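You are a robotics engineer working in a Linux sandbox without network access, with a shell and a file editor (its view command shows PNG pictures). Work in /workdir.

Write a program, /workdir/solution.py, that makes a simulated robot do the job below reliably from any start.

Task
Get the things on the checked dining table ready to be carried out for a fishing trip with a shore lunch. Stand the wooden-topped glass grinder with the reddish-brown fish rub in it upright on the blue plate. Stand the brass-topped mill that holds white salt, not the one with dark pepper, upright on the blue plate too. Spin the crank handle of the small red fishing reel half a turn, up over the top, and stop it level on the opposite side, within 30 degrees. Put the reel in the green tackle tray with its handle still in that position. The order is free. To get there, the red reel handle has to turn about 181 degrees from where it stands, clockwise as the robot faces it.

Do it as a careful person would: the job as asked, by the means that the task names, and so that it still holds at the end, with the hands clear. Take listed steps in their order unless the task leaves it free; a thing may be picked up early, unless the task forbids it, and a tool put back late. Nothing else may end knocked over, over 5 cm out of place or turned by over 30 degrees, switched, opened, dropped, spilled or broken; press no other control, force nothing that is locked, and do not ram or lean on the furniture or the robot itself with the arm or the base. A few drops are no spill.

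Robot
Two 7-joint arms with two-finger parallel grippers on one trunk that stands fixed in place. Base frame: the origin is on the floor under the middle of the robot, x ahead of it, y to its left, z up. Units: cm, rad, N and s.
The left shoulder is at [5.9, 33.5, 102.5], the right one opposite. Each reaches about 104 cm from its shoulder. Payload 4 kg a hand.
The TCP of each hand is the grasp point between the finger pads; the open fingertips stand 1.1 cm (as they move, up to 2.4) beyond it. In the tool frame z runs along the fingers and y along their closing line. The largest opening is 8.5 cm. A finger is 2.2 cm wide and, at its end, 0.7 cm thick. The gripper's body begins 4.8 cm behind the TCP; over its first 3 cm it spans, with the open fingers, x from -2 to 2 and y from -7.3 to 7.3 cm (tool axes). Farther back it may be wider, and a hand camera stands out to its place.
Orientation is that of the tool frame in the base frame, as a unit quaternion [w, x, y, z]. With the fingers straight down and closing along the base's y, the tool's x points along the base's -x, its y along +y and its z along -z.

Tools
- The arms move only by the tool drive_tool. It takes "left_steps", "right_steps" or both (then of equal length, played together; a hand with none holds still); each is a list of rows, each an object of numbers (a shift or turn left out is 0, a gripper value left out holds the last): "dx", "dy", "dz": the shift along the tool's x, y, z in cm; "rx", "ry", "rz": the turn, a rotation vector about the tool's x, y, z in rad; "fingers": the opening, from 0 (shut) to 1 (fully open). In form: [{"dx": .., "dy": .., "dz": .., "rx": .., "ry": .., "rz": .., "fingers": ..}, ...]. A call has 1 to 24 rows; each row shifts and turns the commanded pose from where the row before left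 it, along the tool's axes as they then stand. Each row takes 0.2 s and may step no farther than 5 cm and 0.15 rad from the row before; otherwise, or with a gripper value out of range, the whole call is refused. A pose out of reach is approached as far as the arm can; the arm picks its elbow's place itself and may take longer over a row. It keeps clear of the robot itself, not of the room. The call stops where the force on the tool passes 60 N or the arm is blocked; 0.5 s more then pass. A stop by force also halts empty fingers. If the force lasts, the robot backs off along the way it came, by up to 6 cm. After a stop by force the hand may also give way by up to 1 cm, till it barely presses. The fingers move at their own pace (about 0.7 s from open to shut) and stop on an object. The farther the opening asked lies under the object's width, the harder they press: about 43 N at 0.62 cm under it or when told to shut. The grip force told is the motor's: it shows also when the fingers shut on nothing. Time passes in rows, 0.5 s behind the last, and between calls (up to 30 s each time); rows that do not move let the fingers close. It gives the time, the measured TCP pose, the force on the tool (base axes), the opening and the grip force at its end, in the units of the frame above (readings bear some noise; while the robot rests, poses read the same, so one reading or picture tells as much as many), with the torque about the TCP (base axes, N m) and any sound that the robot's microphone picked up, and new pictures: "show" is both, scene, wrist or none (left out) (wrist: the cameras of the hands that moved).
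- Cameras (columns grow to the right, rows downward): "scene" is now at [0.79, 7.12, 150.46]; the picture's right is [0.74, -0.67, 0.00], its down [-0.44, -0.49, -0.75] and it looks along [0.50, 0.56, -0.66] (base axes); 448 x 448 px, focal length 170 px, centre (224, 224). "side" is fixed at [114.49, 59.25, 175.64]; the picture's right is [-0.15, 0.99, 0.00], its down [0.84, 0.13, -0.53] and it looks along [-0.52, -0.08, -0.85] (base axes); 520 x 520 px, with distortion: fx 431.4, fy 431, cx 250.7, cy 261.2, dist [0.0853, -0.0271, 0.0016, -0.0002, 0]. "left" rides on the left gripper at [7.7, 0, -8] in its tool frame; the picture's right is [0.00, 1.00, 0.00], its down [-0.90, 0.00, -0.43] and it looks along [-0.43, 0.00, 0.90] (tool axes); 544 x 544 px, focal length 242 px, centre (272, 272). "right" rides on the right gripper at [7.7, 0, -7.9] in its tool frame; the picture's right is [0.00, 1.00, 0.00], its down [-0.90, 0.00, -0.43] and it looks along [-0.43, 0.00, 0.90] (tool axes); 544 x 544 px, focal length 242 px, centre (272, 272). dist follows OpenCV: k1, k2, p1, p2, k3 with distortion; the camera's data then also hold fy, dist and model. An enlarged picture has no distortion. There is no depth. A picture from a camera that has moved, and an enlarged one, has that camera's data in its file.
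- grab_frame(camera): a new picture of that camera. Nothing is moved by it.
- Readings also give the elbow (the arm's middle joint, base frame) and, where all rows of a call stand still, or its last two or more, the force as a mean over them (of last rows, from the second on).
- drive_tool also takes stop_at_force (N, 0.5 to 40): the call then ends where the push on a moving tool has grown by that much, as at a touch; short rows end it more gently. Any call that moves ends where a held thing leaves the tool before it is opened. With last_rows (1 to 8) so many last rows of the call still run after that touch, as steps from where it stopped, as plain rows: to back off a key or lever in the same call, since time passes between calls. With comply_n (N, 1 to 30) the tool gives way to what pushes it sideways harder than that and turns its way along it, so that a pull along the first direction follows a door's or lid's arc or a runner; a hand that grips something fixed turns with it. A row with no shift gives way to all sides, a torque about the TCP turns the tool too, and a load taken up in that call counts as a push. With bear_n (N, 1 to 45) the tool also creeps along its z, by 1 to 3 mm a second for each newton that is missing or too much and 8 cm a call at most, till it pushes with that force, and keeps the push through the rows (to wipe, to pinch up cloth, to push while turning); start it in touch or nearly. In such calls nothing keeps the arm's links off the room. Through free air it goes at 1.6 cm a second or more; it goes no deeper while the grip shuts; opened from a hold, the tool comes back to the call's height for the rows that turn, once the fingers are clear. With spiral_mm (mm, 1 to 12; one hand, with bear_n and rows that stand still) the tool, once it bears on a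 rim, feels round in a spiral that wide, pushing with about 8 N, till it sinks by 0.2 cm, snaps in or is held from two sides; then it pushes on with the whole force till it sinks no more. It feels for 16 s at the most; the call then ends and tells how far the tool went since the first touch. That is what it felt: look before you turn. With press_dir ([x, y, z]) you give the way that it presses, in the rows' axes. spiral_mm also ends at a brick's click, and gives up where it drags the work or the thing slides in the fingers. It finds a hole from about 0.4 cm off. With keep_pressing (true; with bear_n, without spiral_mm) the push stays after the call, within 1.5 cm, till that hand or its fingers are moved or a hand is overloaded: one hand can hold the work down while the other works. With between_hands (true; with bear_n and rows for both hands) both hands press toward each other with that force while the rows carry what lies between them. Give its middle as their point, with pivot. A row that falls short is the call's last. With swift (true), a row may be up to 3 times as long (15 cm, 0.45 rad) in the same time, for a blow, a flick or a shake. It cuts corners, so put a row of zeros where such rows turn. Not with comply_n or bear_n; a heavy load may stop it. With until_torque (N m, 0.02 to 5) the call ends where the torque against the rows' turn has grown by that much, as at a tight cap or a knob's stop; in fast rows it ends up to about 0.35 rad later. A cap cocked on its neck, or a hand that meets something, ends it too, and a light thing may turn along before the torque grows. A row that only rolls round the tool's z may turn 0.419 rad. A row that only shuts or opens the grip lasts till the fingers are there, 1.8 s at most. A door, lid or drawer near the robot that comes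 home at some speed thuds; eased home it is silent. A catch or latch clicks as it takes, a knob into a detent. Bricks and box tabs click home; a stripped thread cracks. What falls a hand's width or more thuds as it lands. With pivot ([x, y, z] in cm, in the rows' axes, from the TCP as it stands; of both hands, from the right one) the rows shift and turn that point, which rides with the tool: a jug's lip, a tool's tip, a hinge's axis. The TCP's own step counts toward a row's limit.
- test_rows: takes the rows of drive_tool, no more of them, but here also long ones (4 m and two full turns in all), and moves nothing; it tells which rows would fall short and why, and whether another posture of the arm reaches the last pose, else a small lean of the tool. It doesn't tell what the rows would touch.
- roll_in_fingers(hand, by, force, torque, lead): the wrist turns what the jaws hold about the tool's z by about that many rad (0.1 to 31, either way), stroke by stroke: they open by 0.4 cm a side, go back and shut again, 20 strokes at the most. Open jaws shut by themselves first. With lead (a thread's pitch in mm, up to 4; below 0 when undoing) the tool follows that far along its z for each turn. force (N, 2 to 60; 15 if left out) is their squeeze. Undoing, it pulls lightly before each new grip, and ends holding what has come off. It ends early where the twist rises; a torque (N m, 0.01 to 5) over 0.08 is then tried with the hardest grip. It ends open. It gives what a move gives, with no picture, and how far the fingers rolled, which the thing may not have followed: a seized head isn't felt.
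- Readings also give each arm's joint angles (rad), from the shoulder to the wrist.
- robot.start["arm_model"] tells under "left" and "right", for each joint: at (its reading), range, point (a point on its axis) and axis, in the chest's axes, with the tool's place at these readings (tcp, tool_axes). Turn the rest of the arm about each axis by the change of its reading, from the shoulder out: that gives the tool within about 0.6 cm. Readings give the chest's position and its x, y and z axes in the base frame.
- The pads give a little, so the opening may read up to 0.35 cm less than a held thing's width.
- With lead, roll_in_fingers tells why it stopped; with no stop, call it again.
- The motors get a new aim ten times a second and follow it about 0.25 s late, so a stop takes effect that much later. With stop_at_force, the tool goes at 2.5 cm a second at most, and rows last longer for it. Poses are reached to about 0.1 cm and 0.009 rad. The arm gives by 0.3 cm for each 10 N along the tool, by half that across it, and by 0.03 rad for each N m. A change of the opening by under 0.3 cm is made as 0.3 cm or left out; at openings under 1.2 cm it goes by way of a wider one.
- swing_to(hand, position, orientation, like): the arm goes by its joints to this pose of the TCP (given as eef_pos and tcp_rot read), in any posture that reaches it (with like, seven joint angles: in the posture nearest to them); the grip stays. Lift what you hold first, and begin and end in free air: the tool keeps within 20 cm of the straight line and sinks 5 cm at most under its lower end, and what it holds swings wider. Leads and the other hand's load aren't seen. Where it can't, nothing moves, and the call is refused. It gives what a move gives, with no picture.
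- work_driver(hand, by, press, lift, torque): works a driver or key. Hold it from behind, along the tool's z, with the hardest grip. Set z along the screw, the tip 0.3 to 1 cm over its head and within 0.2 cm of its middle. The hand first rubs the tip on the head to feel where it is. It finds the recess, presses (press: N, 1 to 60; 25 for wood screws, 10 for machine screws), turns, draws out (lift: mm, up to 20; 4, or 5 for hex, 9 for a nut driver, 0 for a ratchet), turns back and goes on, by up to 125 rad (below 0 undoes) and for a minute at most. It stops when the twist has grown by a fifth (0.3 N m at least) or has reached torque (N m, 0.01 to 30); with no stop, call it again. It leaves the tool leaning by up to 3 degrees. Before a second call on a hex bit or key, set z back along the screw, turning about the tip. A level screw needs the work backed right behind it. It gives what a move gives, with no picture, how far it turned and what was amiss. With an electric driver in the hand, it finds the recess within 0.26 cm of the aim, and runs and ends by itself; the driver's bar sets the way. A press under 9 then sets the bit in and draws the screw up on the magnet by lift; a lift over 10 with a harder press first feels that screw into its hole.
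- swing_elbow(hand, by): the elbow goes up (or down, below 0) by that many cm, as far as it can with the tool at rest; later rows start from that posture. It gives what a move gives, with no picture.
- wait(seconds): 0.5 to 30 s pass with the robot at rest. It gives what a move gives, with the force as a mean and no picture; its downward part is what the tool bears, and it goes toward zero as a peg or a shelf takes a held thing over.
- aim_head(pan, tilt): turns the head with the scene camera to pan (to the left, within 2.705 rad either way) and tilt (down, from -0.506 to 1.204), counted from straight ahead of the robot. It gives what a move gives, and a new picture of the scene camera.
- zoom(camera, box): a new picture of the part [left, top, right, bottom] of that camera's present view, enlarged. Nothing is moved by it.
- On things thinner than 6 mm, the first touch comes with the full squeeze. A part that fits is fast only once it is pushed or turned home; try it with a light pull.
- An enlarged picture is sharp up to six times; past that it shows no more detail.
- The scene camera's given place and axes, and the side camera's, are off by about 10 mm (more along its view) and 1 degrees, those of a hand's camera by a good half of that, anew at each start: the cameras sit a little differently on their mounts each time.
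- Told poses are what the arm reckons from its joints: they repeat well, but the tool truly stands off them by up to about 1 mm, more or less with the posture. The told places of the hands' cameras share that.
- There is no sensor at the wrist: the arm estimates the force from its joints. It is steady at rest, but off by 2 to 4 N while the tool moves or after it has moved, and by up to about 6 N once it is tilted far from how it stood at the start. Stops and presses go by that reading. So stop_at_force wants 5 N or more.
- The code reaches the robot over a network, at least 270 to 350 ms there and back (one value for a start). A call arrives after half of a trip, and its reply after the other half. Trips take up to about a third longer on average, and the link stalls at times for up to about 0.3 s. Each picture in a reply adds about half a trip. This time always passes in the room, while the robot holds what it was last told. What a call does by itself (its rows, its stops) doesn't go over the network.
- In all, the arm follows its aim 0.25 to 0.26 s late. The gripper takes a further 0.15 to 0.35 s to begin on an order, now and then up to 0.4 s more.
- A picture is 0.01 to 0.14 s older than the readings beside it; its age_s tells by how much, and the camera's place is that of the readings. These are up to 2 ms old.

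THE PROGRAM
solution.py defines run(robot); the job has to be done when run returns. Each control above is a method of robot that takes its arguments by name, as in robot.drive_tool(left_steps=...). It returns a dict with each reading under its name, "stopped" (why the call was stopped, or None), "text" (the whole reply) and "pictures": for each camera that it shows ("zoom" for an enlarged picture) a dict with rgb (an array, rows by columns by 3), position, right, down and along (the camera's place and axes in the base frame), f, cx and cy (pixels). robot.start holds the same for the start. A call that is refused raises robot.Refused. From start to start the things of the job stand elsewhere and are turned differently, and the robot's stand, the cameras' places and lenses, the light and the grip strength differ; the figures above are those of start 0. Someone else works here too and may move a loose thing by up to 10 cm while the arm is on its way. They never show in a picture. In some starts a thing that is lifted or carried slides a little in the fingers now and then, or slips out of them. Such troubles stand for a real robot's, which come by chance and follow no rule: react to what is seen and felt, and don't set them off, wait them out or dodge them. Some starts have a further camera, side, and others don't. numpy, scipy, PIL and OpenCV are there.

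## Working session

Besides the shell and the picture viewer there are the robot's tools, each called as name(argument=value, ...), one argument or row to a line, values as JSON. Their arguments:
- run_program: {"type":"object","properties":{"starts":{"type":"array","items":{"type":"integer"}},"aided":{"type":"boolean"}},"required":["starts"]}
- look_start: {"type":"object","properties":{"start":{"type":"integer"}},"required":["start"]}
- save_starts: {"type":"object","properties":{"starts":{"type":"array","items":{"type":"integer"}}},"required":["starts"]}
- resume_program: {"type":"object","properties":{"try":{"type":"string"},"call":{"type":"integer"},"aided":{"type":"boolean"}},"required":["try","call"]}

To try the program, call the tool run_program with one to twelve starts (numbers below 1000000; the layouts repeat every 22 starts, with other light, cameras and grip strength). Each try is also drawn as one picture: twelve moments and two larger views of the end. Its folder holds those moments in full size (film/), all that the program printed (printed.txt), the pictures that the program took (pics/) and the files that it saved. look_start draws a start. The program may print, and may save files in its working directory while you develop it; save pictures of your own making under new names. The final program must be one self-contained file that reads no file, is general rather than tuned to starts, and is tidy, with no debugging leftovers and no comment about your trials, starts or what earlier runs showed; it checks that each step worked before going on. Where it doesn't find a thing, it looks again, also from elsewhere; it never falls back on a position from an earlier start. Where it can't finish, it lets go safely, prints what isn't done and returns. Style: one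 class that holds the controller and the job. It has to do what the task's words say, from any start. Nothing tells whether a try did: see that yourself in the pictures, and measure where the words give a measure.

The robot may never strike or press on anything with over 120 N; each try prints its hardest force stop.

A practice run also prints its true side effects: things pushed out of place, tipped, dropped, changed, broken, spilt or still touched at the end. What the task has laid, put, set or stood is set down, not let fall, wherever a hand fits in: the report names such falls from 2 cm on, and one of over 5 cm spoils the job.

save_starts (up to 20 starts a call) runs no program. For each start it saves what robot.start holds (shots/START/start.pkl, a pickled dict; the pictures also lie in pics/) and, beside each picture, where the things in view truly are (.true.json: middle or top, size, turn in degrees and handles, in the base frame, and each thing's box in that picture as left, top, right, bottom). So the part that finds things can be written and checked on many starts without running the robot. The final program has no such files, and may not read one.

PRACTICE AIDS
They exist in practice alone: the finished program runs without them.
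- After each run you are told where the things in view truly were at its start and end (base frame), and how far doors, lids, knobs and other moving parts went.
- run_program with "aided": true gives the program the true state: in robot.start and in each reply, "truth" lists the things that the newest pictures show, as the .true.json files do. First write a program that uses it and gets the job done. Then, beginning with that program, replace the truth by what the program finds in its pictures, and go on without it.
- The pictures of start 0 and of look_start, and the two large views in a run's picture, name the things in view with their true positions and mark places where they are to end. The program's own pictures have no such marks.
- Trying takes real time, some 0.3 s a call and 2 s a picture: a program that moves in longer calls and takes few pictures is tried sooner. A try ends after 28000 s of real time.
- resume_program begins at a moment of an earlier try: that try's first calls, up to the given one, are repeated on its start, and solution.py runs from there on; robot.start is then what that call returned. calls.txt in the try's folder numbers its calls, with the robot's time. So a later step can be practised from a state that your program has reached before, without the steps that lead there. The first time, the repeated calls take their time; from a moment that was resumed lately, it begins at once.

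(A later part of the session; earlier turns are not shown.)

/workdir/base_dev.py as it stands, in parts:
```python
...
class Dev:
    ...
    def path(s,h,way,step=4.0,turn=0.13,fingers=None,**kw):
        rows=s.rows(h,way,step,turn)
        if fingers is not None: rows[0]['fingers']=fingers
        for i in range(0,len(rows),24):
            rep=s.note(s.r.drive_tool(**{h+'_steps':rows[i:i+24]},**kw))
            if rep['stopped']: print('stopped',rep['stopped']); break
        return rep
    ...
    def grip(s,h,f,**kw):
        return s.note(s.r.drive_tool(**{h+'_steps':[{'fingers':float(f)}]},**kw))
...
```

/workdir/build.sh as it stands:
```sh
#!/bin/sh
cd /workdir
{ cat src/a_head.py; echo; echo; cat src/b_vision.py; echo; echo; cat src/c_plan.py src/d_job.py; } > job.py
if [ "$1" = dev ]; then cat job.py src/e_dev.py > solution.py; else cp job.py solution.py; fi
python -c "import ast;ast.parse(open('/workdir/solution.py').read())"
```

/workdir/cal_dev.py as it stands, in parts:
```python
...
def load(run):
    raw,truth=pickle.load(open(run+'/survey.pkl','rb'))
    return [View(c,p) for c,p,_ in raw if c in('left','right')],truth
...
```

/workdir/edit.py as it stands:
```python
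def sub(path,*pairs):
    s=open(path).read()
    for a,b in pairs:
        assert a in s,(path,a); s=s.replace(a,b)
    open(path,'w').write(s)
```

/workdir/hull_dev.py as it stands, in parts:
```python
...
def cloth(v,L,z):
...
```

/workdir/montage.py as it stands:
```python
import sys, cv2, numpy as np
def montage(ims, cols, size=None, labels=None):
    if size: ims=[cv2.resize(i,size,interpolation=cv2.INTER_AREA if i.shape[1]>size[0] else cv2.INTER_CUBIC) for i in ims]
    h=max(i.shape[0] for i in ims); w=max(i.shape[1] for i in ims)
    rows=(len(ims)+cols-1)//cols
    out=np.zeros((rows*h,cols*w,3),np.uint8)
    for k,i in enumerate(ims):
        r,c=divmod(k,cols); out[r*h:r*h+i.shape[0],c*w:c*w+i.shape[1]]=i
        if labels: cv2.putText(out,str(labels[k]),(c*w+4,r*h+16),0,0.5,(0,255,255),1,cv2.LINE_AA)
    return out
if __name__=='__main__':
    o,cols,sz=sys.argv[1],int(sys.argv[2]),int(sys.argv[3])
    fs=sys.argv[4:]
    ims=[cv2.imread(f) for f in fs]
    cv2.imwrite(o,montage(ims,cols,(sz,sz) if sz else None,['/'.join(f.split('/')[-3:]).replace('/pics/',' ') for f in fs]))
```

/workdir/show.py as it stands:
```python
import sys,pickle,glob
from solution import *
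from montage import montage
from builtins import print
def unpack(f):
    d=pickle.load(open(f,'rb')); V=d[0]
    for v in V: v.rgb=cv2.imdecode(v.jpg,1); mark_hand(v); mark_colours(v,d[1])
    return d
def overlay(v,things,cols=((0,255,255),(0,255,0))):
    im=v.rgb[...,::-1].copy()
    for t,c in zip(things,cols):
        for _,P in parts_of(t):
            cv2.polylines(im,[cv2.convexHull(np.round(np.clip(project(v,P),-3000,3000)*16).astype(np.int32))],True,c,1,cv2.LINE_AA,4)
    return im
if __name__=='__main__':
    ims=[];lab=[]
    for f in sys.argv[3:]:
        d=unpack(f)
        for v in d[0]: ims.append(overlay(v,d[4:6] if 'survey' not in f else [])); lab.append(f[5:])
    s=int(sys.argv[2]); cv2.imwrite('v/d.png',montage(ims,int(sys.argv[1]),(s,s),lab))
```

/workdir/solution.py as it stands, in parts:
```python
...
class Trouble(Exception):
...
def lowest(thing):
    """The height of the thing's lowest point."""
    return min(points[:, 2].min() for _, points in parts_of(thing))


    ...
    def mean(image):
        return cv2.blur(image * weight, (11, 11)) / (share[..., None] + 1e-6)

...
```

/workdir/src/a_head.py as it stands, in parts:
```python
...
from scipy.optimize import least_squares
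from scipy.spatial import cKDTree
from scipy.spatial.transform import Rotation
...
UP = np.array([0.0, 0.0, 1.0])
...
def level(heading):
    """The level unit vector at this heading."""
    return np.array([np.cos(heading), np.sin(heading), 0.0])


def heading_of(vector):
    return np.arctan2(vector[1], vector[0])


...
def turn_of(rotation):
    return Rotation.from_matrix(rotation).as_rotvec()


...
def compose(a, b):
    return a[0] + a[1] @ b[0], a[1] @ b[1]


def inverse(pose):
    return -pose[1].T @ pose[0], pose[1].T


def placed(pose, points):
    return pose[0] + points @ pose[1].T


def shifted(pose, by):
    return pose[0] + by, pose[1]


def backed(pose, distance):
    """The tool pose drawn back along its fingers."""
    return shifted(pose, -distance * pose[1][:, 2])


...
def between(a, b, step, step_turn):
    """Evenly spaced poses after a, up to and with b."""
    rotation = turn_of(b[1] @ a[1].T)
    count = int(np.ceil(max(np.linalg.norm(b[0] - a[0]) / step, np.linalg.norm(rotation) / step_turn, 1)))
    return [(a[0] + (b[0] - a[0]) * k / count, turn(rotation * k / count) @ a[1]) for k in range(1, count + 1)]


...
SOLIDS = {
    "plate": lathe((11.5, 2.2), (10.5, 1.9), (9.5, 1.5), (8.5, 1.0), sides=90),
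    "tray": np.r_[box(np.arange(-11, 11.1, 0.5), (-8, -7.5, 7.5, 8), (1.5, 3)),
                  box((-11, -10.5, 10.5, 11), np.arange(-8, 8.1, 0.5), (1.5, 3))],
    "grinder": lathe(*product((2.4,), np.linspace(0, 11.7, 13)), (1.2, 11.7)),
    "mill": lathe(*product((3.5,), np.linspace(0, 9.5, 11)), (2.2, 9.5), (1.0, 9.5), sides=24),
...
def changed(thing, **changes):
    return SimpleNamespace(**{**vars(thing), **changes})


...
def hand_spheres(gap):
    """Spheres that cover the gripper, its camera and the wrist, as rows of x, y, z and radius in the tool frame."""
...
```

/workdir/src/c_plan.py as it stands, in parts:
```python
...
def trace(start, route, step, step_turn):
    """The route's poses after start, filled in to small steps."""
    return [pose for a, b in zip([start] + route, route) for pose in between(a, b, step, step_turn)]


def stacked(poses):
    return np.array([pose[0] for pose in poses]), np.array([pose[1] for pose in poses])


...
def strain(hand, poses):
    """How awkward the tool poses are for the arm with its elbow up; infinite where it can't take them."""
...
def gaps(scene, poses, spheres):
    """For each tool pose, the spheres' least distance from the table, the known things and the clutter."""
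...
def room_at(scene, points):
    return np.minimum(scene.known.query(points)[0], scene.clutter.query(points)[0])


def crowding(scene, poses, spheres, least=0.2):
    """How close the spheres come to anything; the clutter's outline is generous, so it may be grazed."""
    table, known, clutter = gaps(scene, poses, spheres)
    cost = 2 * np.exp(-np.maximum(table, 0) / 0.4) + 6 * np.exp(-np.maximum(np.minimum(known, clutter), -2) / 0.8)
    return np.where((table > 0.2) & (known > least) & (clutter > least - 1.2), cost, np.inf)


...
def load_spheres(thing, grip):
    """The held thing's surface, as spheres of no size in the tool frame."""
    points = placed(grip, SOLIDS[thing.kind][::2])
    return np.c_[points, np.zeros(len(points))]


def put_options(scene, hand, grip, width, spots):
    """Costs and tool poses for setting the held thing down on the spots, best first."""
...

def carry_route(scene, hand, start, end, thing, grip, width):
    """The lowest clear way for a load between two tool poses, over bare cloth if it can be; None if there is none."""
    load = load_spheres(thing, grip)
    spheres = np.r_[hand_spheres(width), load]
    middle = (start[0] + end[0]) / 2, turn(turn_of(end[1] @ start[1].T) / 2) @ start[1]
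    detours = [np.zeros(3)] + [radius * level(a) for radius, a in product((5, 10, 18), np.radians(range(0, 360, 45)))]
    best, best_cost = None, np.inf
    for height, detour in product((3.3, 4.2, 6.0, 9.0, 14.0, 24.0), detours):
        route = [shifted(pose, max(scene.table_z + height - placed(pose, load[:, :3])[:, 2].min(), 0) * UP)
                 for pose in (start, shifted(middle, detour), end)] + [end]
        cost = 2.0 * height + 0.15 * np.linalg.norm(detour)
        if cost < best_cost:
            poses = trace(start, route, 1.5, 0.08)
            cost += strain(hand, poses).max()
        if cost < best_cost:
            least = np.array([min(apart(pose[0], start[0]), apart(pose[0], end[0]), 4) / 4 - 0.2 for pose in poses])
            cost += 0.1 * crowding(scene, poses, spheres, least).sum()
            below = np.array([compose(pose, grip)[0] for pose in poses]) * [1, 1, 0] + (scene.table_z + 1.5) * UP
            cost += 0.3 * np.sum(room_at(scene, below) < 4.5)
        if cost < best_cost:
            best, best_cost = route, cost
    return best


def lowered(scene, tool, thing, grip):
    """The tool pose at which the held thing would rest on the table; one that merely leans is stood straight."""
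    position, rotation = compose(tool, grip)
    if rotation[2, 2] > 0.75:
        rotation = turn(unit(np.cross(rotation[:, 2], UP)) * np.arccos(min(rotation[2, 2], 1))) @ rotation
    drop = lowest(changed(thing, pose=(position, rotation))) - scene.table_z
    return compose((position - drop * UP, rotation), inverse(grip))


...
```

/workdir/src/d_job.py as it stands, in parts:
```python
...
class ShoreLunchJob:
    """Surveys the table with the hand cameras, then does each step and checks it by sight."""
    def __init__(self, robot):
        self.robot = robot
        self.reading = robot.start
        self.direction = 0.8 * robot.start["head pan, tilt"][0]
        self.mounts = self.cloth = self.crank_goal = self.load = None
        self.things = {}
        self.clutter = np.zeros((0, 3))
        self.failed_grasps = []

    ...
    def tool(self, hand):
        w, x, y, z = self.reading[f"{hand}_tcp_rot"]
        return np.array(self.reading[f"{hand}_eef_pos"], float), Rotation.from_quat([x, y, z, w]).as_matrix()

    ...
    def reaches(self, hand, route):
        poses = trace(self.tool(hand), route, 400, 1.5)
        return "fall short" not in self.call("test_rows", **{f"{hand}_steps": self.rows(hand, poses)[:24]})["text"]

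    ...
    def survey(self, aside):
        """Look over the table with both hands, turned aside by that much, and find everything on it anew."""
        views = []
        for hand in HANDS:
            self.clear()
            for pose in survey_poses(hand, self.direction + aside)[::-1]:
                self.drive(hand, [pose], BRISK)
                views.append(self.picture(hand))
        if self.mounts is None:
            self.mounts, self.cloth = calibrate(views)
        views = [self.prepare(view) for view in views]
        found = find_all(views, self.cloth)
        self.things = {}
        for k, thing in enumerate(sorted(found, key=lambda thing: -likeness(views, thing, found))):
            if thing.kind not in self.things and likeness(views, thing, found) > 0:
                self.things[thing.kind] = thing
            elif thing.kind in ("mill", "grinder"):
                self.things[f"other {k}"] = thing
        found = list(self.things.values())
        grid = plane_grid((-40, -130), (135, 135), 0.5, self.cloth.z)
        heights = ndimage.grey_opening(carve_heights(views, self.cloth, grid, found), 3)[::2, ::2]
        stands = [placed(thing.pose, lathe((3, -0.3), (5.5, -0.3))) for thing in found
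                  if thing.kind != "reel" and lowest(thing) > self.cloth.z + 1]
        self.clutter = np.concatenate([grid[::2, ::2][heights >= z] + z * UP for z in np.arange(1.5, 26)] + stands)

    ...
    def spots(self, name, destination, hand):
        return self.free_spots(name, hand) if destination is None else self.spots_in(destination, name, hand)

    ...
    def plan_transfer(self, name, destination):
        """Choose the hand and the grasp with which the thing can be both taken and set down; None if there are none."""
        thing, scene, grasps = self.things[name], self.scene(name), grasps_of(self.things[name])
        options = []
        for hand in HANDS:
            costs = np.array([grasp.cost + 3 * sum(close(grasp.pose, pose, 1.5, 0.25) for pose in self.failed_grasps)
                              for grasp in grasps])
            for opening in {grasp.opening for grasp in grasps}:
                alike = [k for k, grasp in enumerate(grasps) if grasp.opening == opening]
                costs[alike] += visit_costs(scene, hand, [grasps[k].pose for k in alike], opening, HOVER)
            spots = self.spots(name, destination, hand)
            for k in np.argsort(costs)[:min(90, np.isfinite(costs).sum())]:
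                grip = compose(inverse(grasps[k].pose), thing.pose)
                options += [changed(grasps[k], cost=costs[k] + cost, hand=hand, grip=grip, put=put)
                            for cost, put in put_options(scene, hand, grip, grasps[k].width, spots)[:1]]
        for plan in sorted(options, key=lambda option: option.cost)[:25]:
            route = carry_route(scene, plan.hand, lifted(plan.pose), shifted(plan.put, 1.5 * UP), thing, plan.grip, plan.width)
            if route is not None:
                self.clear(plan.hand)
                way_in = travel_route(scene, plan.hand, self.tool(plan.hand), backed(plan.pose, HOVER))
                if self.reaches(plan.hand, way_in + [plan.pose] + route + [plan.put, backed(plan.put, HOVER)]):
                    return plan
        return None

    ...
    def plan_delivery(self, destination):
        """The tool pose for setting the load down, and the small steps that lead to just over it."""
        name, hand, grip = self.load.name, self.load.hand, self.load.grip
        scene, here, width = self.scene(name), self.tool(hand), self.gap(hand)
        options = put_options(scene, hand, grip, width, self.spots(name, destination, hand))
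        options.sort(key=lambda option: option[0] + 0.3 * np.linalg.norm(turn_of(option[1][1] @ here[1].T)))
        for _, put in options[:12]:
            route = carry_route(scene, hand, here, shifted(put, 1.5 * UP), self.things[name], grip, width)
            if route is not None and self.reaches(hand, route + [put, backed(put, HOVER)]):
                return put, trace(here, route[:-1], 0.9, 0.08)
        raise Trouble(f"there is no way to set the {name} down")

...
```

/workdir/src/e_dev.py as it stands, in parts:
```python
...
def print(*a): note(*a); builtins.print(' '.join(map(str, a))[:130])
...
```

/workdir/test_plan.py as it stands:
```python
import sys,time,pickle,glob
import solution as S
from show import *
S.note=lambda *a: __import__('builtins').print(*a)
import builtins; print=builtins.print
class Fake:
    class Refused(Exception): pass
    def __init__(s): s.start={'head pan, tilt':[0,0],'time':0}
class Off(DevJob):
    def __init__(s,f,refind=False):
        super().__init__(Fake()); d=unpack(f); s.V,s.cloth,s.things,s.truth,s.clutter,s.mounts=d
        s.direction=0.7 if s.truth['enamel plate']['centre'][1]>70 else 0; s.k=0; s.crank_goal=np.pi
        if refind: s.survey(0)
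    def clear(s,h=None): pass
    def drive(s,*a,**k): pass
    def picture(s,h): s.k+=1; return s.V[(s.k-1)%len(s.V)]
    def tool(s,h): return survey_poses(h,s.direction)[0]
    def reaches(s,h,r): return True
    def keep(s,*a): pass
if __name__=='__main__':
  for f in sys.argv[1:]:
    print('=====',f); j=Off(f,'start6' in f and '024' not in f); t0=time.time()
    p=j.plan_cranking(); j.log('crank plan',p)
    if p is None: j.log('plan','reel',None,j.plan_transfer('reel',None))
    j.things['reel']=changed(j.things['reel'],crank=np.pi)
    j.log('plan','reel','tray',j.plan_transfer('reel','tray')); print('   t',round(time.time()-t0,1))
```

View /workdir/v/d.png

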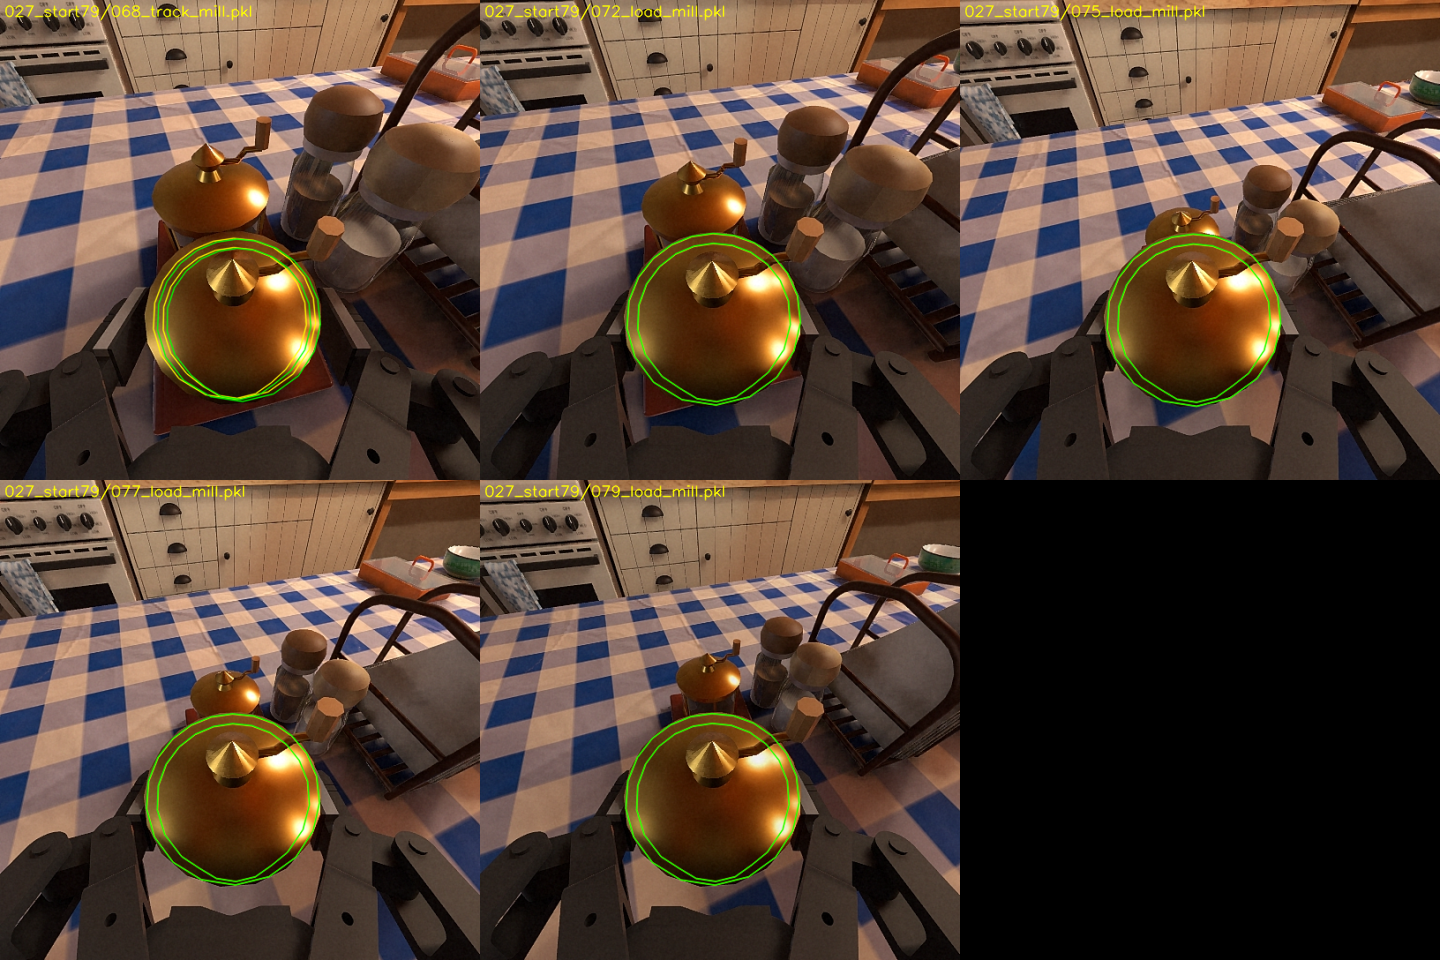

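```bash
cd /workdir && cat test_plan2.py; cat > dbg11.py <<'E'
import sys
from show import *
import matplotlib; matplotlib.use('Agg')
import matplotlib.pyplot as plt
d=unpack('runs/027_start79/032_survey.pkl'); clutter=d[4]
e=unpack('runs/027_start79/072_load_mill.pkl')
job=ShoreLunchJob(SimpleNamespace(start={'head pan, tilt':[0,0]}))
job.cloth=e[1]; job.things=e[2]; job.clutter=clutter
v=e[0][0]; mill=e[5]; grip=compose(inverse(v.tool),mill.pose)
scene=job.scene('mill')
opts=put_options(scene,'left',grip,6.9,job.spots('mill','plate','left'))
opts.sort(key=lambda option: option[0] + 0.3 * np.linalg.norm(turn_of(option[1][1] @ v.tool[1].T)))
fig,ax=plt.subplots(figsize=(10,10))
ax.scatter(clutter[:,0],clutter[:,1],c=clutter[:,2],s=12)
for n,t in job.things.items():
    P=placed(t.pose,SOLIDS[t.kind]); ax.plot(P[:,0],P[:,1],'r.',ms=1)
for c,put in opts[:12]:
    r=carry_route(scene,'left',v.tool,shifted(put,1.5*UP),mill,grip,6.9)
    print(round(c,2),np.round(put[0],1),round(np.degrees(heading_of(put[1][:,2]))), None if r is None else [np.round(compose(p,grip)[0],1) for p in r])
    if r: P=np.array([compose(p,grip)[0] for p in r]); ax.plot(P[:,0],P[:,1])
ax.set_aspect('equal'); ax.set_xlim(40,125); ax.set_ylim(-10,75); plt.savefig('v/d.png')
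E
python dbg11.py
```

```text
from test_plan import *
from multiprocessing import Pool
def one(f):
    j=Off(f,True); t0=time.time(); print('=====',f)
    for _ in range(3):
        p=j.plan_transfer('reel',None); j.log('plan','reel',None,p)
        if p is None: break
        j.things['reel']=changed(j.things['reel'],pose=compose(p.put,p.grip))
        print('   ->',np.round(Rotation.from_matrix(j.things['reel'].pose[1]).as_euler('ZXY',degrees=True)),round(time.time()-t0))
        if upright(j.things['reel']): break
for f in sys.argv[1:]: one(f)Traceback (most recent call last):
  File "/workdir/dbg11.py", line 3, in <module>
    import matplotlib; matplotlib.use('Agg')
    ^^^^^^^^^^^^^^^^^
ModuleNotFoundError: No module named 'matplotlib'
```

```bash
cd /workdir && cat test_plan.py | head -40; cat > dbg11.py <<'E'
import sys
from show import *
d=unpack('runs/027_start79/032_survey.pkl'); clutter=d[4]
e=unpack('runs/027_start79/072_load_mill.pkl')
job=ShoreLunchJob(SimpleNamespace(start={'head pan, tilt':[0,0]}))
job.cloth=e[1]; job.things=e[2]; job.clutter=clutter
v=e[0][0]; mill=e[5]; grip=compose(inverse(v.tool),mill.pose)
scene=job.scene('mill')
opts=put_options(scene,'left',grip,6.9,job.spots('mill','plate','left'))
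opts.sort(key=lambda option: option[0] + 0.3 * np.linalg.norm(turn_of(option[1][1] @ v.tool[1].T)))
im=np.full((900,900,3),255,np.uint8)
px=lambda P:(int((75-P[1])*10),int((125-P[0])*10))
for P in clutter[np.argsort(clutter[:,2])]: cv2.circle(im,px(P),5,(int(255-10*(P[2]-76)),)*3,-1)
for n,t in job.things.items():
    for P in placed(t.pose,SOLIDS[t.kind]): cv2.circle(im,px(P),1,(0,0,255),-1)
for c,put in opts[:12]:
    r=carry_route(scene,'left',v.tool,shifted(put,1.5*UP),mill,grip,6.9)
    print(round(c,2),np.round(put[0],1),round(np.degrees(heading_of(put[1][:,2]))), None if r is None else [np.round(compose(p,grip)[0],1).tolist() for p in r])
    if r: cv2.polylines(im,[np.array([px(compose(p,grip)[0]) for p in r])],False,(255,0,0),1)
cv2.imwrite('v/d.png',im)
E
python dbg11.py
```

```text
import sys,time,pickle,glob
import solution as S
from show import *
S.note=lambda *a: __import__('builtins').print(*a)
import builtins; print=builtins.print
class Fake:
    class Refused(Exception): pass
    def __init__(s): s.start={'head pan, tilt':[0,0],'time':0}
class Off(DevJob):
    def __init__(s,f,refind=False):
        super().__init__(Fake()); d=unpack(f); s.V,s.cloth,s.things,s.truth,s.clutter,s.mounts=d
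        s.direction=0.7 if s.truth['enamel plate']['centre'][1]>70 else 0; s.k=0; s.crank_goal=np.pi
        if refind: s.survey(0)
    def clear(s,h=None): pass
    def drive(s,*a,**k): pass
    def picture(s,h): s.k+=1; return s.V[(s.k-1)%len(s.V)]
    def tool(s,h): return survey_poses(h,s.direction)[0]
    def reaches(s,h,r): return True
    def keep(s,*a): pass
if __name__=='__main__':
  for f in sys.argv[1:]:
    print('=====',f); j=Off(f,'start6' in f and '024' not in f); t0=time.time()
    p=j.plan_cranking(); j.log('crank plan',p)
    if p is None: j.log('plan','reel',None,j.plan_transfer('reel',None))
    j.things['reel']=changed(j.things['reel'],crank=np.pi)
    j.log('plan','reel','tray',j.plan_transfer('reel','tray')); print('   t',round(time.time()-t0,1))
2.03 [63.  36.8 79.9] -32 [[98.2, 32.2, 90.0], [80.7, 34.5, 90.0], [63.2, 36.7, 90.0], [63.2, 36.7, 78.0]]
2.06 [63.  36.  79.9] -32 [[98.2, 32.2, 90.0], [80.7, 34.1, 90.0], [63.1, 35.9, 90.0], [63.1, 35.9, 78.0]]
1.86 [63.1 35.  79.9] 40 [[98.2, 32.2, 82.0], [68.0, 21.0, 82.0], [63.3, 35.2, 82.0], [63.3, 35.2, 78.0]]
1.97 [63.  35.8 79.9] 40 [[98.2, 32.2, 82.0], [68.0, 21.4, 82.0], [63.1, 35.9, 82.0], [63.1, 35.9, 78.0]]
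2.29 [63.3 37.5 79.9] -32 [[98.2, 32.2, 90.0], [80.8, 34.8, 90.0], [63.5, 37.5, 90.0], [63.5, 37.5, 78.0]]
2.12 [63.5 34.3 79.9] 40 [[98.2, 32.2, 82.0], [68.2, 20.6, 82.0], [63.6, 34.5, 82.0], [63.6, 34.5, 78.0]]
2.31 [63.1 36.8 79.9] -44 [[98.2, 32.2, 90.0], [80.7, 34.5, 90.0], [63.2, 36.7, 90.0], [63.2, 36.7, 78.0]]
2.39 [63.3 37.5 79.9] -44 [[98.2, 32.2, 90.0], [80.8, 34.8, 90.0], [63.5, 37.5, 90.0], [63.5, 37.5, 78.0]]
2.59 [63.1 35.2 79.9] -32 [[98.2, 32.2, 90.0], [80.7, 33.7, 90.0], [63.3, 35.2, 90.0], [63.3, 35.2, 78.0]]
2.41 [63.2 35.  79.9] 52 [[98.2, 32.2, 82.0], [68.0, 21.0, 82.0], [63.3, 35.2, 82.0], [63.3, 35.2, 78.0]]
2.44 [63.5 34.3 79.9] 52 [[98.2, 32.2, 82.0], [68.2, 20.6, 82.0], [63.6, 34.5, 82.0], [63.6, 34.5, 78.0]]
2.71 [63.  36.  79.9] -44 [[98.2, 32.2, 90.0], [80.7, 34.1, 90.0], [63.1, 35.9, 90.0], [63.1, 35.9, 78.0]]
```

View /workdir/v/d.png

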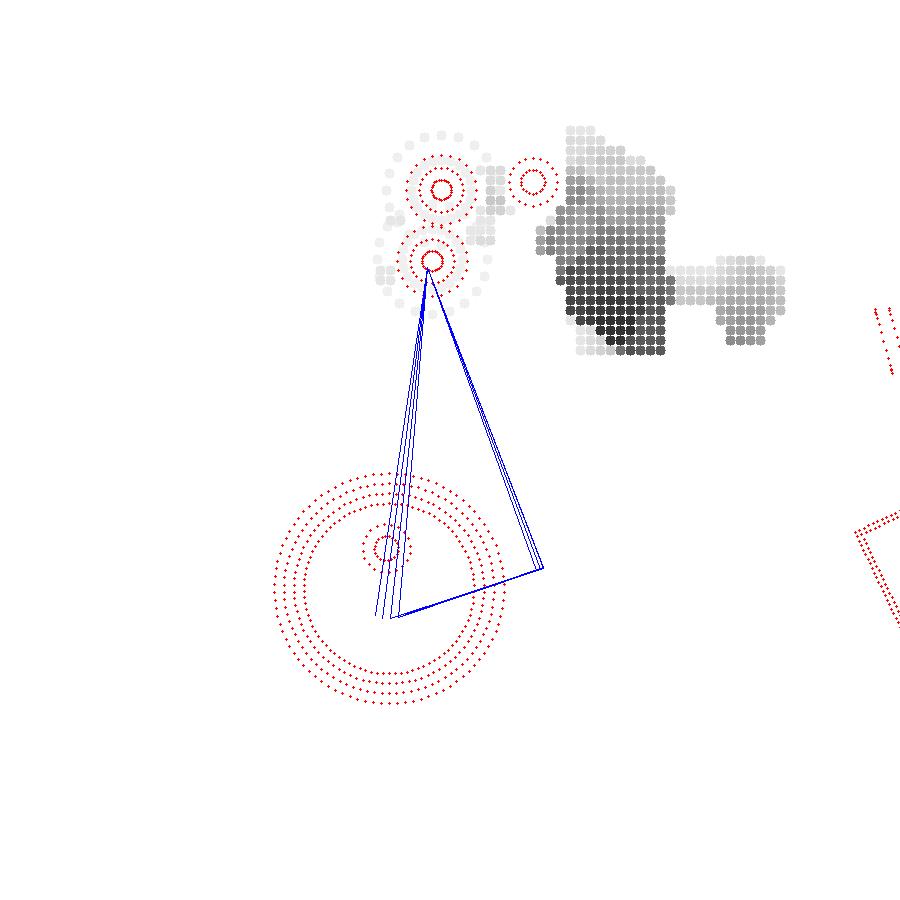

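```bash
cd /workdir && cat > /tmp/h.py <<'E'
import sys,glob,pickle,collections
sys.path.insert(0,'/workdir')
from solution import *
from builtins import print
for run in sorted(glob.glob('runs/027_start*')):
    H=collections.defaultdict(list)
    for f in sorted(glob.glob(run+'/*_load_*.pkl')):
        d=pickle.load(open(f,'rb')); H[d[5].kind].append(round(lowest(d[5])-76,1))
    print(run,{k:(len(v),max(v),round(np.mean(v),1)) for k,v in H.items()})
E
python /tmp/h.py | sed 's/np.float64//g'; ls runs | tail -70 | tr '\n' ' '; grep -l "left the tool" runs/*/printed.txt | wc -l;  grep -l "slipped" runs/*/printed.txt | wc -l
```

```text
runs/027_start78 {'grinder': (10, (3.4), (3.1)), 'mill': (14, (4.2), (4.0)), 'reel': (9, (4.5), (4.1))}
runs/027_start79 {'grinder': (7, (3.3), (2.9)), 'mill': (4, (9.6), (8.1)), 'reel': (20, (4.2), (3.6))}
runs/027_start80 {'grinder': (6, (3.3), (2.9)), 'mill': (16, (9.8), (9.2)), 'reel': (34, (4.5), (3.7))}
runs/027_start81 {'grinder': (8, (3.4), (3.1)), 'mill': (14, (4.2), (4.0)), 'reel': (13, (4.2), (3.5))}
runs/027_start82 {'grinder': (8, (3.4), (2.4)), 'mill': (14, (14.6), (13.8)), 'reel': (11, (4.1), (3.8))}
runs/027_start83 {'grinder': (8, (3.2), (2.9)), 'mill': (17, (3.9), (3.7)), 'reel': (8, (4.3), (3.9))}
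runs/027_start84 {'grinder': (8, (3.3), (3.0)), 'mill': (15, (3.9), (3.8)), 'reel': (9, (4.3), (3.8))}
runs/027_start85 {'grinder': (9, (3.3), (3.0)), 'mill': (16, (9.7), (9.1)), 'reel': (8, (4.2), (3.8))}
runs/027_start86 {'grinder': (8, (3.5), (3.2)), 'mill': (15, (4.0), (3.8)), 'reel': (12, (4.3), (3.6))}
runs/027_start87 {'grinder': (9, (3.3), (3.0)), 'mill': (17, (4.8), (4.6)), 'reel': (7, (4.1), (3.7))}
runs/027_start88 {'grinder': (12, (3.4), (3.1)), 'mill': (13, (3.9), (3.8)), 'reel': (9, (4.4), (3.9))}
runs/027_start92 {'grinder': (7, (3.5), (3.1)), 'mill': (17, (9.6), (9.1)), 'reel': (8, (4.1), (3.7))}
015_start12 015_start13 015_start14 015_start2 015_start4 015_start5 015_start6 015_start7 015_start9 016_start6 017_start15 017_start16 017_start17 017_start19 017_start20 017_start21 017_start22 017_start23 017_start26 017_start31 017_start35 017_start40 018_start44 018_start45 018_start46 018_start47 018_start48 018_start49 018_start50 018_start51 018_start52 018_start53 018_start54 018_start55 019_start56 019_start57 019_start58 019_start59 019_start60 019_start61 019_start62 019_start63 020_start58 021_start60 022_start63 023_start64 023_start65 023_start66 023_start67 023_start68 023_start69 023_start70 023_start71 023_start72 023_start73 024_start66 025_start72 026_start72 027_start78 027_start79 027_start80 027_start81 027_start82 027_start83 027_start84 027_start85 027_start86 027_start87 027_start88 027_start92 27
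1
```

```bash
cd /workdir && cp -r src src_027 && cat > /tmp/e.py <<'E'
import sys; sys.path.insert(0,'/workdir')
from edit import sub
s=open('src/c_plan.py').read()
a=s.index('def carry_route'); b=s.index('def lowered')
new='''def cheapest_path(shape, positions, costs, first, last):
    """The nodes on the cheapest way through a 3D lattice, given each node's cost for a cm; none if it is blocked."""
    a, b = cKDTree(np.argwhere(np.ones(shape))).query_pairs(1.8, output_type="ndarray").T
    weights = (np.linalg.norm(positions[a] - positions[b], axis=1) + 0.1) * (costs[a] + costs[b])
    path, last = [np.ravel_multi_index(first, shape)], np.ravel_multi_index(last, shape)
    onward = dijkstra(coo_matrix((weights, (a, b)), (len(costs),) * 2), False, last, return_predecessors=True)[1]
    while onward[path[-1]] >= 0:
        path.append(onward[path[-1]])
    return np.array(path if path[-1] == last else [], int)


def carry_route(scene, hand, start, end, thing, grip, width):
    """A low, clear way for a load between two tool poses, over bare cloth if it can be; None if there is none."""
    load, ahead = load_spheres(thing, grip), level(heading_of(end[0] - start[0]))
    line = [shifted(start, -beyond * ahead) for beyond in (4, 2, 0)] + between(start, end, 2.0, 0.15)
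    line += [shifted(end, beyond * ahead) for beyond in (2, 4)]
    feet = [placed(pose, load[:, :3])[:, 2].min() - scene.table_z for pose in line]
    asides, heights = np.arange(-18, 19, 2.0), np.array([3.3, 4.2, 5.6, 7.5, 10.0, 13.5, 18.0, 24.0])
    poses = [shifted(pose, aside * np.cross(UP, ahead) + (height - foot) * UP)
             for (pose, foot), aside, height in product(zip(line, feet), asides, heights)]
    positions, rotations = stacked(poses)
    from_ends = np.min([np.linalg.norm((positions - pose[0])[:, :2], axis=1) for pose in (start, end)], axis=0)
    crowded = crowding(scene, poses, np.r_[hand_spheres(width), load], np.minimum(0.35 * from_ends - 0.2, 0.8))
    below = (positions + rotations @ grip[0]) * [1, 1, 0] + (scene.table_z + 1.5) * UP
    costs = 0.5 * np.resize(heights, len(poses)) - 0.6 + (room_at(scene, below) < 4.5)
    costs += crowded ** 2 / 3 + 0.3 * strain(hand, poses)
    first = 2, len(asides) // 2, np.argmin(np.abs(heights - feet[2]))
    path = cheapest_path((len(line), len(asides), len(heights)), positions, costs, first, (len(line) - 3, first[1], 0))
    if not len(path):
        return None
    planned = heights[path % len(heights)]
    rises = ndimage.maximum_filter1d(planned, 3) - planned
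    return [shifted(poses[k], rise * UP) for k, rise in zip(path, rises)] + [end]


'''
open('src/c_plan.py','w').write(s[:a]+new+s[b:])
sub('src/a_head.py',('from scipy.spatial import cKDTree','from scipy.sparse import coo_matrix\nfrom scipy.sparse.csgraph import dijkstra\nfrom scipy.spatial import cKDTree'))
sub('src/d_job.py',('way_in + [plan.pose] + route + [plan.put','way_in + [plan.pose] + route[::4] + [plan.put'),
 ('self.reaches(hand, route + [put,','self.reaches(hand, route[::4] + [put,'),('route[:-1], 0.9, 0.08','route[:-1], 1.05, 0.08'))
E
python /tmp/e.py && ./build.sh dev && cat > dbg11.py <<'E'
import sys,time,glob
from show import *
ims=[];lab=[]
for run in sys.argv[2:]:
  kind=sys.argv[1]
  fs=sorted(glob.glob(run+'/*_load_%s.pkl'%kind))
  if not fs: continue
  f=fs[0]
  if kind=='reel':
    ns=[int(x.split('/')[-1][:3]) for x in fs]; k=max([0]+[i for i in range(1,len(ns)) if ns[i]-ns[i-1]>8]); f=fs[k]
  sv=[s for s in sorted(glob.glob(run+'/*_survey.pkl')) if s<f][-1]
  clutter=pickle.load(open(sv,'rb'))[4]; e=pickle.load(open(f,'rb'))
  job=ShoreLunchJob(SimpleNamespace(start={'head pan, tilt':[0,0]}))
  job.cloth=e[1]; job.things=e[2]; job.clutter=clutter
  v=e[0][0]; mill=e[5]; grip=compose(inverse(v.tool),mill.pose); hand=v.camera
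  scene=job.scene(kind)
  opts=put_options(scene,hand,grip,v.gap,job.spots(kind,'tray' if kind=='reel' else 'plate',hand))
  opts.sort(key=lambda option: option[0] + 0.3 * np.linalg.norm(turn_of(option[1][1] @ v.tool[1].T)))
  im=np.full((700,700,3),255,np.uint8); c0=(mill.pose[0]+opts[0][1][0])/2
  px=lambda P:(int(350+(c0[1]-P[1])*10),int(350+(c0[0]-P[0])*10))
  for P in clutter[np.argsort(clutter[:,2])]: cv2.circle(im,px(P),5,(int(230-9*(P[2]-76)),)*3,-1)
  for n,t in job.things.items():
    for P in placed(t.pose,SOLIDS[t.kind]): cv2.circle(im,px(P),1,(0,0,255),-1)
  for k,(c,put) in enumerate(opts[:12]):
    t0=time.time(); r=carry_route(scene,hand,v.tool,shifted(put,1.5*UP),mill,grip,v.gap)
    if r:
        H=[round(float(lowest(changed(mill,pose=compose(p,grip)))-76),1) for p in r]
        fine=trace(v.tool,r,0.4,0.03); g=gaps(scene,fine,load_spheres(mill,grip)); gh=gaps(scene,fine,hand_spheres(v.gap))
        print(run,k,'%.1fs'%(time.time()-t0),len(r),'max %.1f mean %.1f'%(max(H),np.mean(H)),'load',[round(float(x[8:].min()),1) for x in g[1:]],'hand',[round(float(x.min()),1) for x in gh[1:]])
        for p,h in zip(r,H):
            cv2.circle(im,px(compose(p,grip)[0]),int(h),(255,0,0),1); cv2.line(im,px(p[0]),px(backed(p,8)[0]),(0,160,0))
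        break
  ims.append(im); lab.append(run[5:])
cv2.imwrite('v/d.png',montage(ims,4,(400,400),lab))
E
python dbg11.py mill runs/027_start*
```

```text
runs/027_start78 0 0.7s 17 max 4.2 mean 3.6 load [1.3, 1.8] hand [1.4, 3.8]
runs/027_start79 0 0.7s 22 max 4.2 mean 3.7 load [1.1, 1.7] hand [2.1, 3.5]
runs/027_start80 0 1.2s 25 max 4.2 mean 3.5 load [1.3, 1.8] hand [1.4, 2.2]
runs/027_start81 0 0.8s 20 max 4.2 mean 3.6 load [1.2, 1.7] hand [1.4, 2.7]
runs/027_start82 0 0.8s 22 max 4.2 mean 3.6 load [1.3, 1.8] hand [1.5, 3.1]
runs/027_start83 0 0.9s 19 max 4.1 mean 3.6 load [0.9, 1.8] hand [1.9, 2.1]
runs/027_start84 0 0.7s 22 max 4.2 mean 3.5 load [1.3, 1.8] hand [1.2, 2.3]
runs/027_start85 0 0.6s 21 max 4.1 mean 3.6 load [1.2, 2.1] hand [1.5, 2.9]
runs/027_start86 0 0.8s 18 max 3.3 mean 3.2 load [1.1, 1.8] hand [1.0, 2.8]
runs/027_start87 0 0.7s 17 max 4.1 mean 3.3 load [1.1, 0.8] hand [1.3, 0.6]
runs/027_start88 0 0.7s 17 max 4.1 mean 3.6 load [1.3, 1.2] hand [1.5, 2.1]
runs/027_start92 0 0.7s 19 max 4.1 mean 3.5 load [1.4, 1.7] hand [1.5, 1.8]
```

View /workdir/v/d.png

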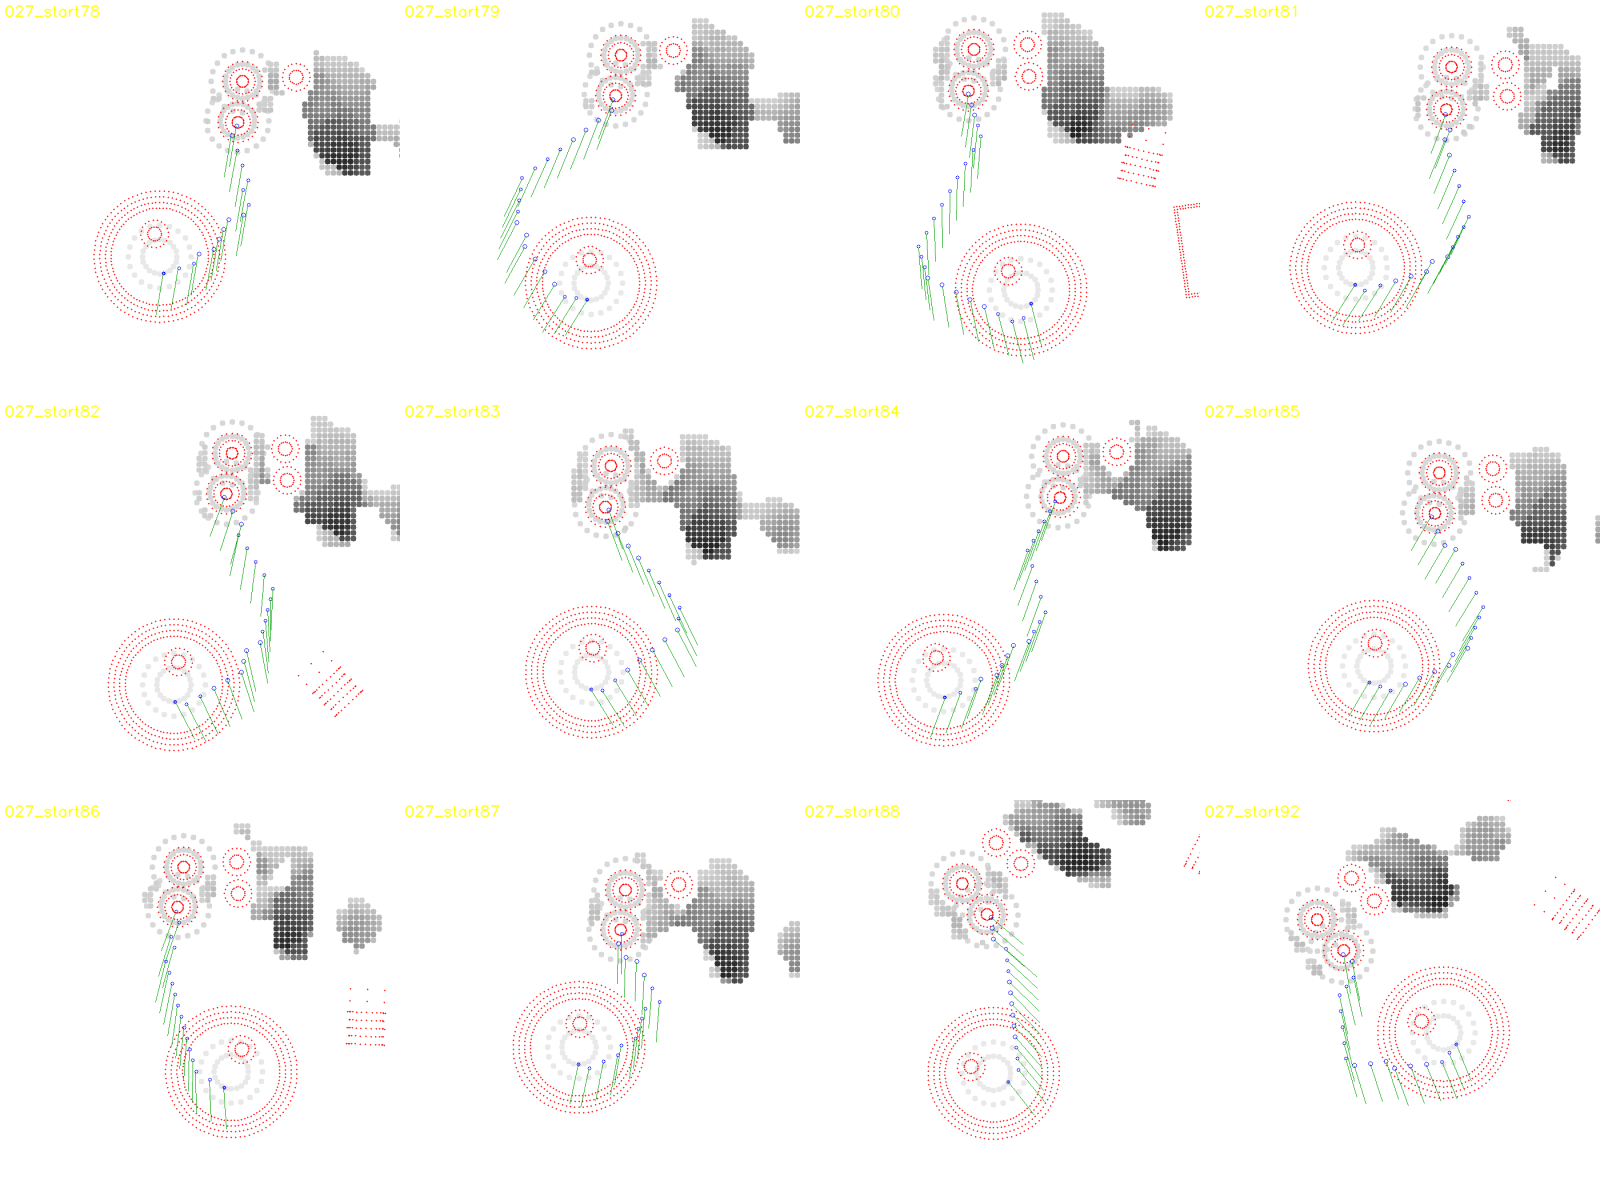

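```bash
cd /workdir && cat > /tmp/e.py <<'E'
import sys; sys.path.insert(0,'/workdir')
from edit import sub
sub('src/c_plan.py',('- 0.6 + (room_at(scene, below) < 4.5)','- 0.6 + np.clip(2 * (5 - room_at(scene, below)), 0, 3)'))
sub('src/d_job.py',('if thing.kind != "reel" and lowest(thing) > self.cloth.z + 1]','if thing.kind in ("mill", "grinder") and lowest(thing) > self.cloth.z + 1]'))
E
python /tmp/e.py && ./build.sh dev && sed -i "s/clutter=pickle.load(open(sv,'rb'))\[4\];/clutter=pickle.load(open(sv,'rb'))[4]; clutter=clutter[clutter[:,2]>76.5];/" dbg11.py && python dbg11.py grinder runs/027_start* && python dbg11.py reel runs/027_start* && cp v/d.png v/d2.png && python dbg11.py mill runs/027_start* && python -c "
import cv2,numpy as np
a=cv2.imread('v/d.png');b=cv2.imread('v/d2.png');cv2.imwrite('v/d.png',cv2.resize(np.hstack([a,b]),None,fx=0.6,fy=0.6,interpolation=cv2.INTER_AREA))"
```

```text
runs/027_start78 0 0.9s 21 max 3.3 mean 3.2 load [1.1, inf] hand [5.3, inf]
runs/027_start79 0 0.7s 14 max 3.3 mean 3.2 load [1.1, inf] hand [5.5, inf]
runs/027_start80 0 0.4s 10 max 3.3 mean 3.2 load [1.1, inf] hand [5.4, inf]
runs/027_start81 0 0.4s 13 max 3.3 mean 3.2 load [1.1, inf] hand [5.4, inf]
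runs/027_start82 0 0.4s 13 max 3.3 mean 3.2 load [1.1, 7.5] hand [5.3, 7.6]
runs/027_start83 0 0.7s 15 max 3.2 mean 3.1 load [1.1, 7.6] hand [5.2, 7.2]
runs/027_start84 0 0.5s 15 max 3.3 mean 3.2 load [1.1, inf] hand [5.4, inf]
runs/027_start85 0 0.5s 20 max 3.2 mean 3.1 load [1.1, 8.9] hand [5.4, 7.5]
runs/027_start86 0 0.6s 17 max 3.3 mean 3.2 load [1.1, 8.3] hand [5.2, 8.3]
runs/027_start87 0 0.7s 17 max 3.2 mean 3.1 load [1.1, inf] hand [5.3, inf]
runs/027_start88 0 0.9s 24 max 3.2 mean 3.1 load [1.1, 2.4] hand [5.0, 2.9]
runs/027_start92 0 0.7s 13 max 3.2 mean 3.1 load [1.1, inf] hand [5.2, inf]
runs/027_start78 0 0.4s 20 max 4.2 mean 3.5 load [1.2, inf] hand [5.1, inf]
runs/027_start79 0 0.4s 24 max 4.2 mean 3.4 load [1.2, 4.9] hand [3.5, 7.0]
runs/027_start80 0 0.8s 37 max 4.2 mean 3.4 load [1.2, 2.0] hand [1.5, inf]
runs/027_start81 0 0.3s 16 max 4.2 mean 3.7 load [1.2, inf] hand [3.6, inf]
runs/027_start82 0 0.7s 27 max 4.2 mean 3.5 load [1.2, inf] hand [2.9, inf]
runs/027_start83 0 0.3s 17 max 4.1 mean 3.5 load [1.2, 5.1] hand [5.2, 7.7]
runs/027_start84 0 0.4s 22 max 4.2 mean 3.5 load [1.2, inf] hand [3.1, inf]
runs/027_start85 0 0.3s 16 max 4.1 mean 3.6 load [1.2, inf] hand [3.7, inf]
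runs/027_start86 0 0.3s 18 max 4.2 mean 3.6 load [1.2, inf] hand [3.6, inf]
runs/027_start87 0 0.2s 13 max 4.1 mean 3.6 load [1.2, inf] hand [3.5, inf]
runs/027_start88 0 0.5s 20 max 4.1 mean 3.4 load [1.2, inf] hand [3.9, 7.4]
runs/027_start92 0 0.5s 18 max 4.1 mean 3.5 load [1.2, 1.8] hand [3.7, 4.8]
runs/027_start78 0 0.7s 17 max 4.2 mean 3.6 load [1.3, 1.8] hand [1.3, 3.8]
runs/027_start79 0 0.7s 22 max 4.2 mean 3.6 load [1.1, 1.7] hand [2.1, 3.5]
runs/027_start80 0 1.2s 25 max 4.2 mean 3.4 load [0.8, 1.7] hand [1.4, 2.2]
runs/027_start81 0 0.8s 20 max 4.2 mean 3.4 load [1.1, 1.7] hand [1.4, 2.7]
runs/027_start82 0 0.8s 23 max 4.2 mean 3.4 load [1.1, 1.8] hand [1.5, 3.1]
runs/027_start83 0 1.0s 19 max 4.1 mean 3.4 load [0.9, 1.8] hand [1.9, 2.1]
runs/027_start84 0 0.8s 22 max 4.2 mean 3.4 load [1.3, 1.8] hand [1.1, 2.3]
runs/027_start85 0 0.7s 21 max 4.1 mean 3.5 load [1.2, 2.1] hand [1.5, 2.9]
runs/027_start86 0 0.8s 18 max 4.2 mean 3.5 load [1.4, 1.6] hand [1.5, 2.7]
runs/027_start87 0 0.9s 18 max 4.1 mean 3.6 load [1.4, 0.8] hand [1.3, 0.6]
runs/027_start88 0 0.8s 17 max 4.1 mean 3.2 load [1.1, 1.7] hand [1.5, 2.1]
runs/027_start92 0 0.9s 18 max 4.1 mean 3.5 load [1.4, 1.0] hand [1.8, 1.4]
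```

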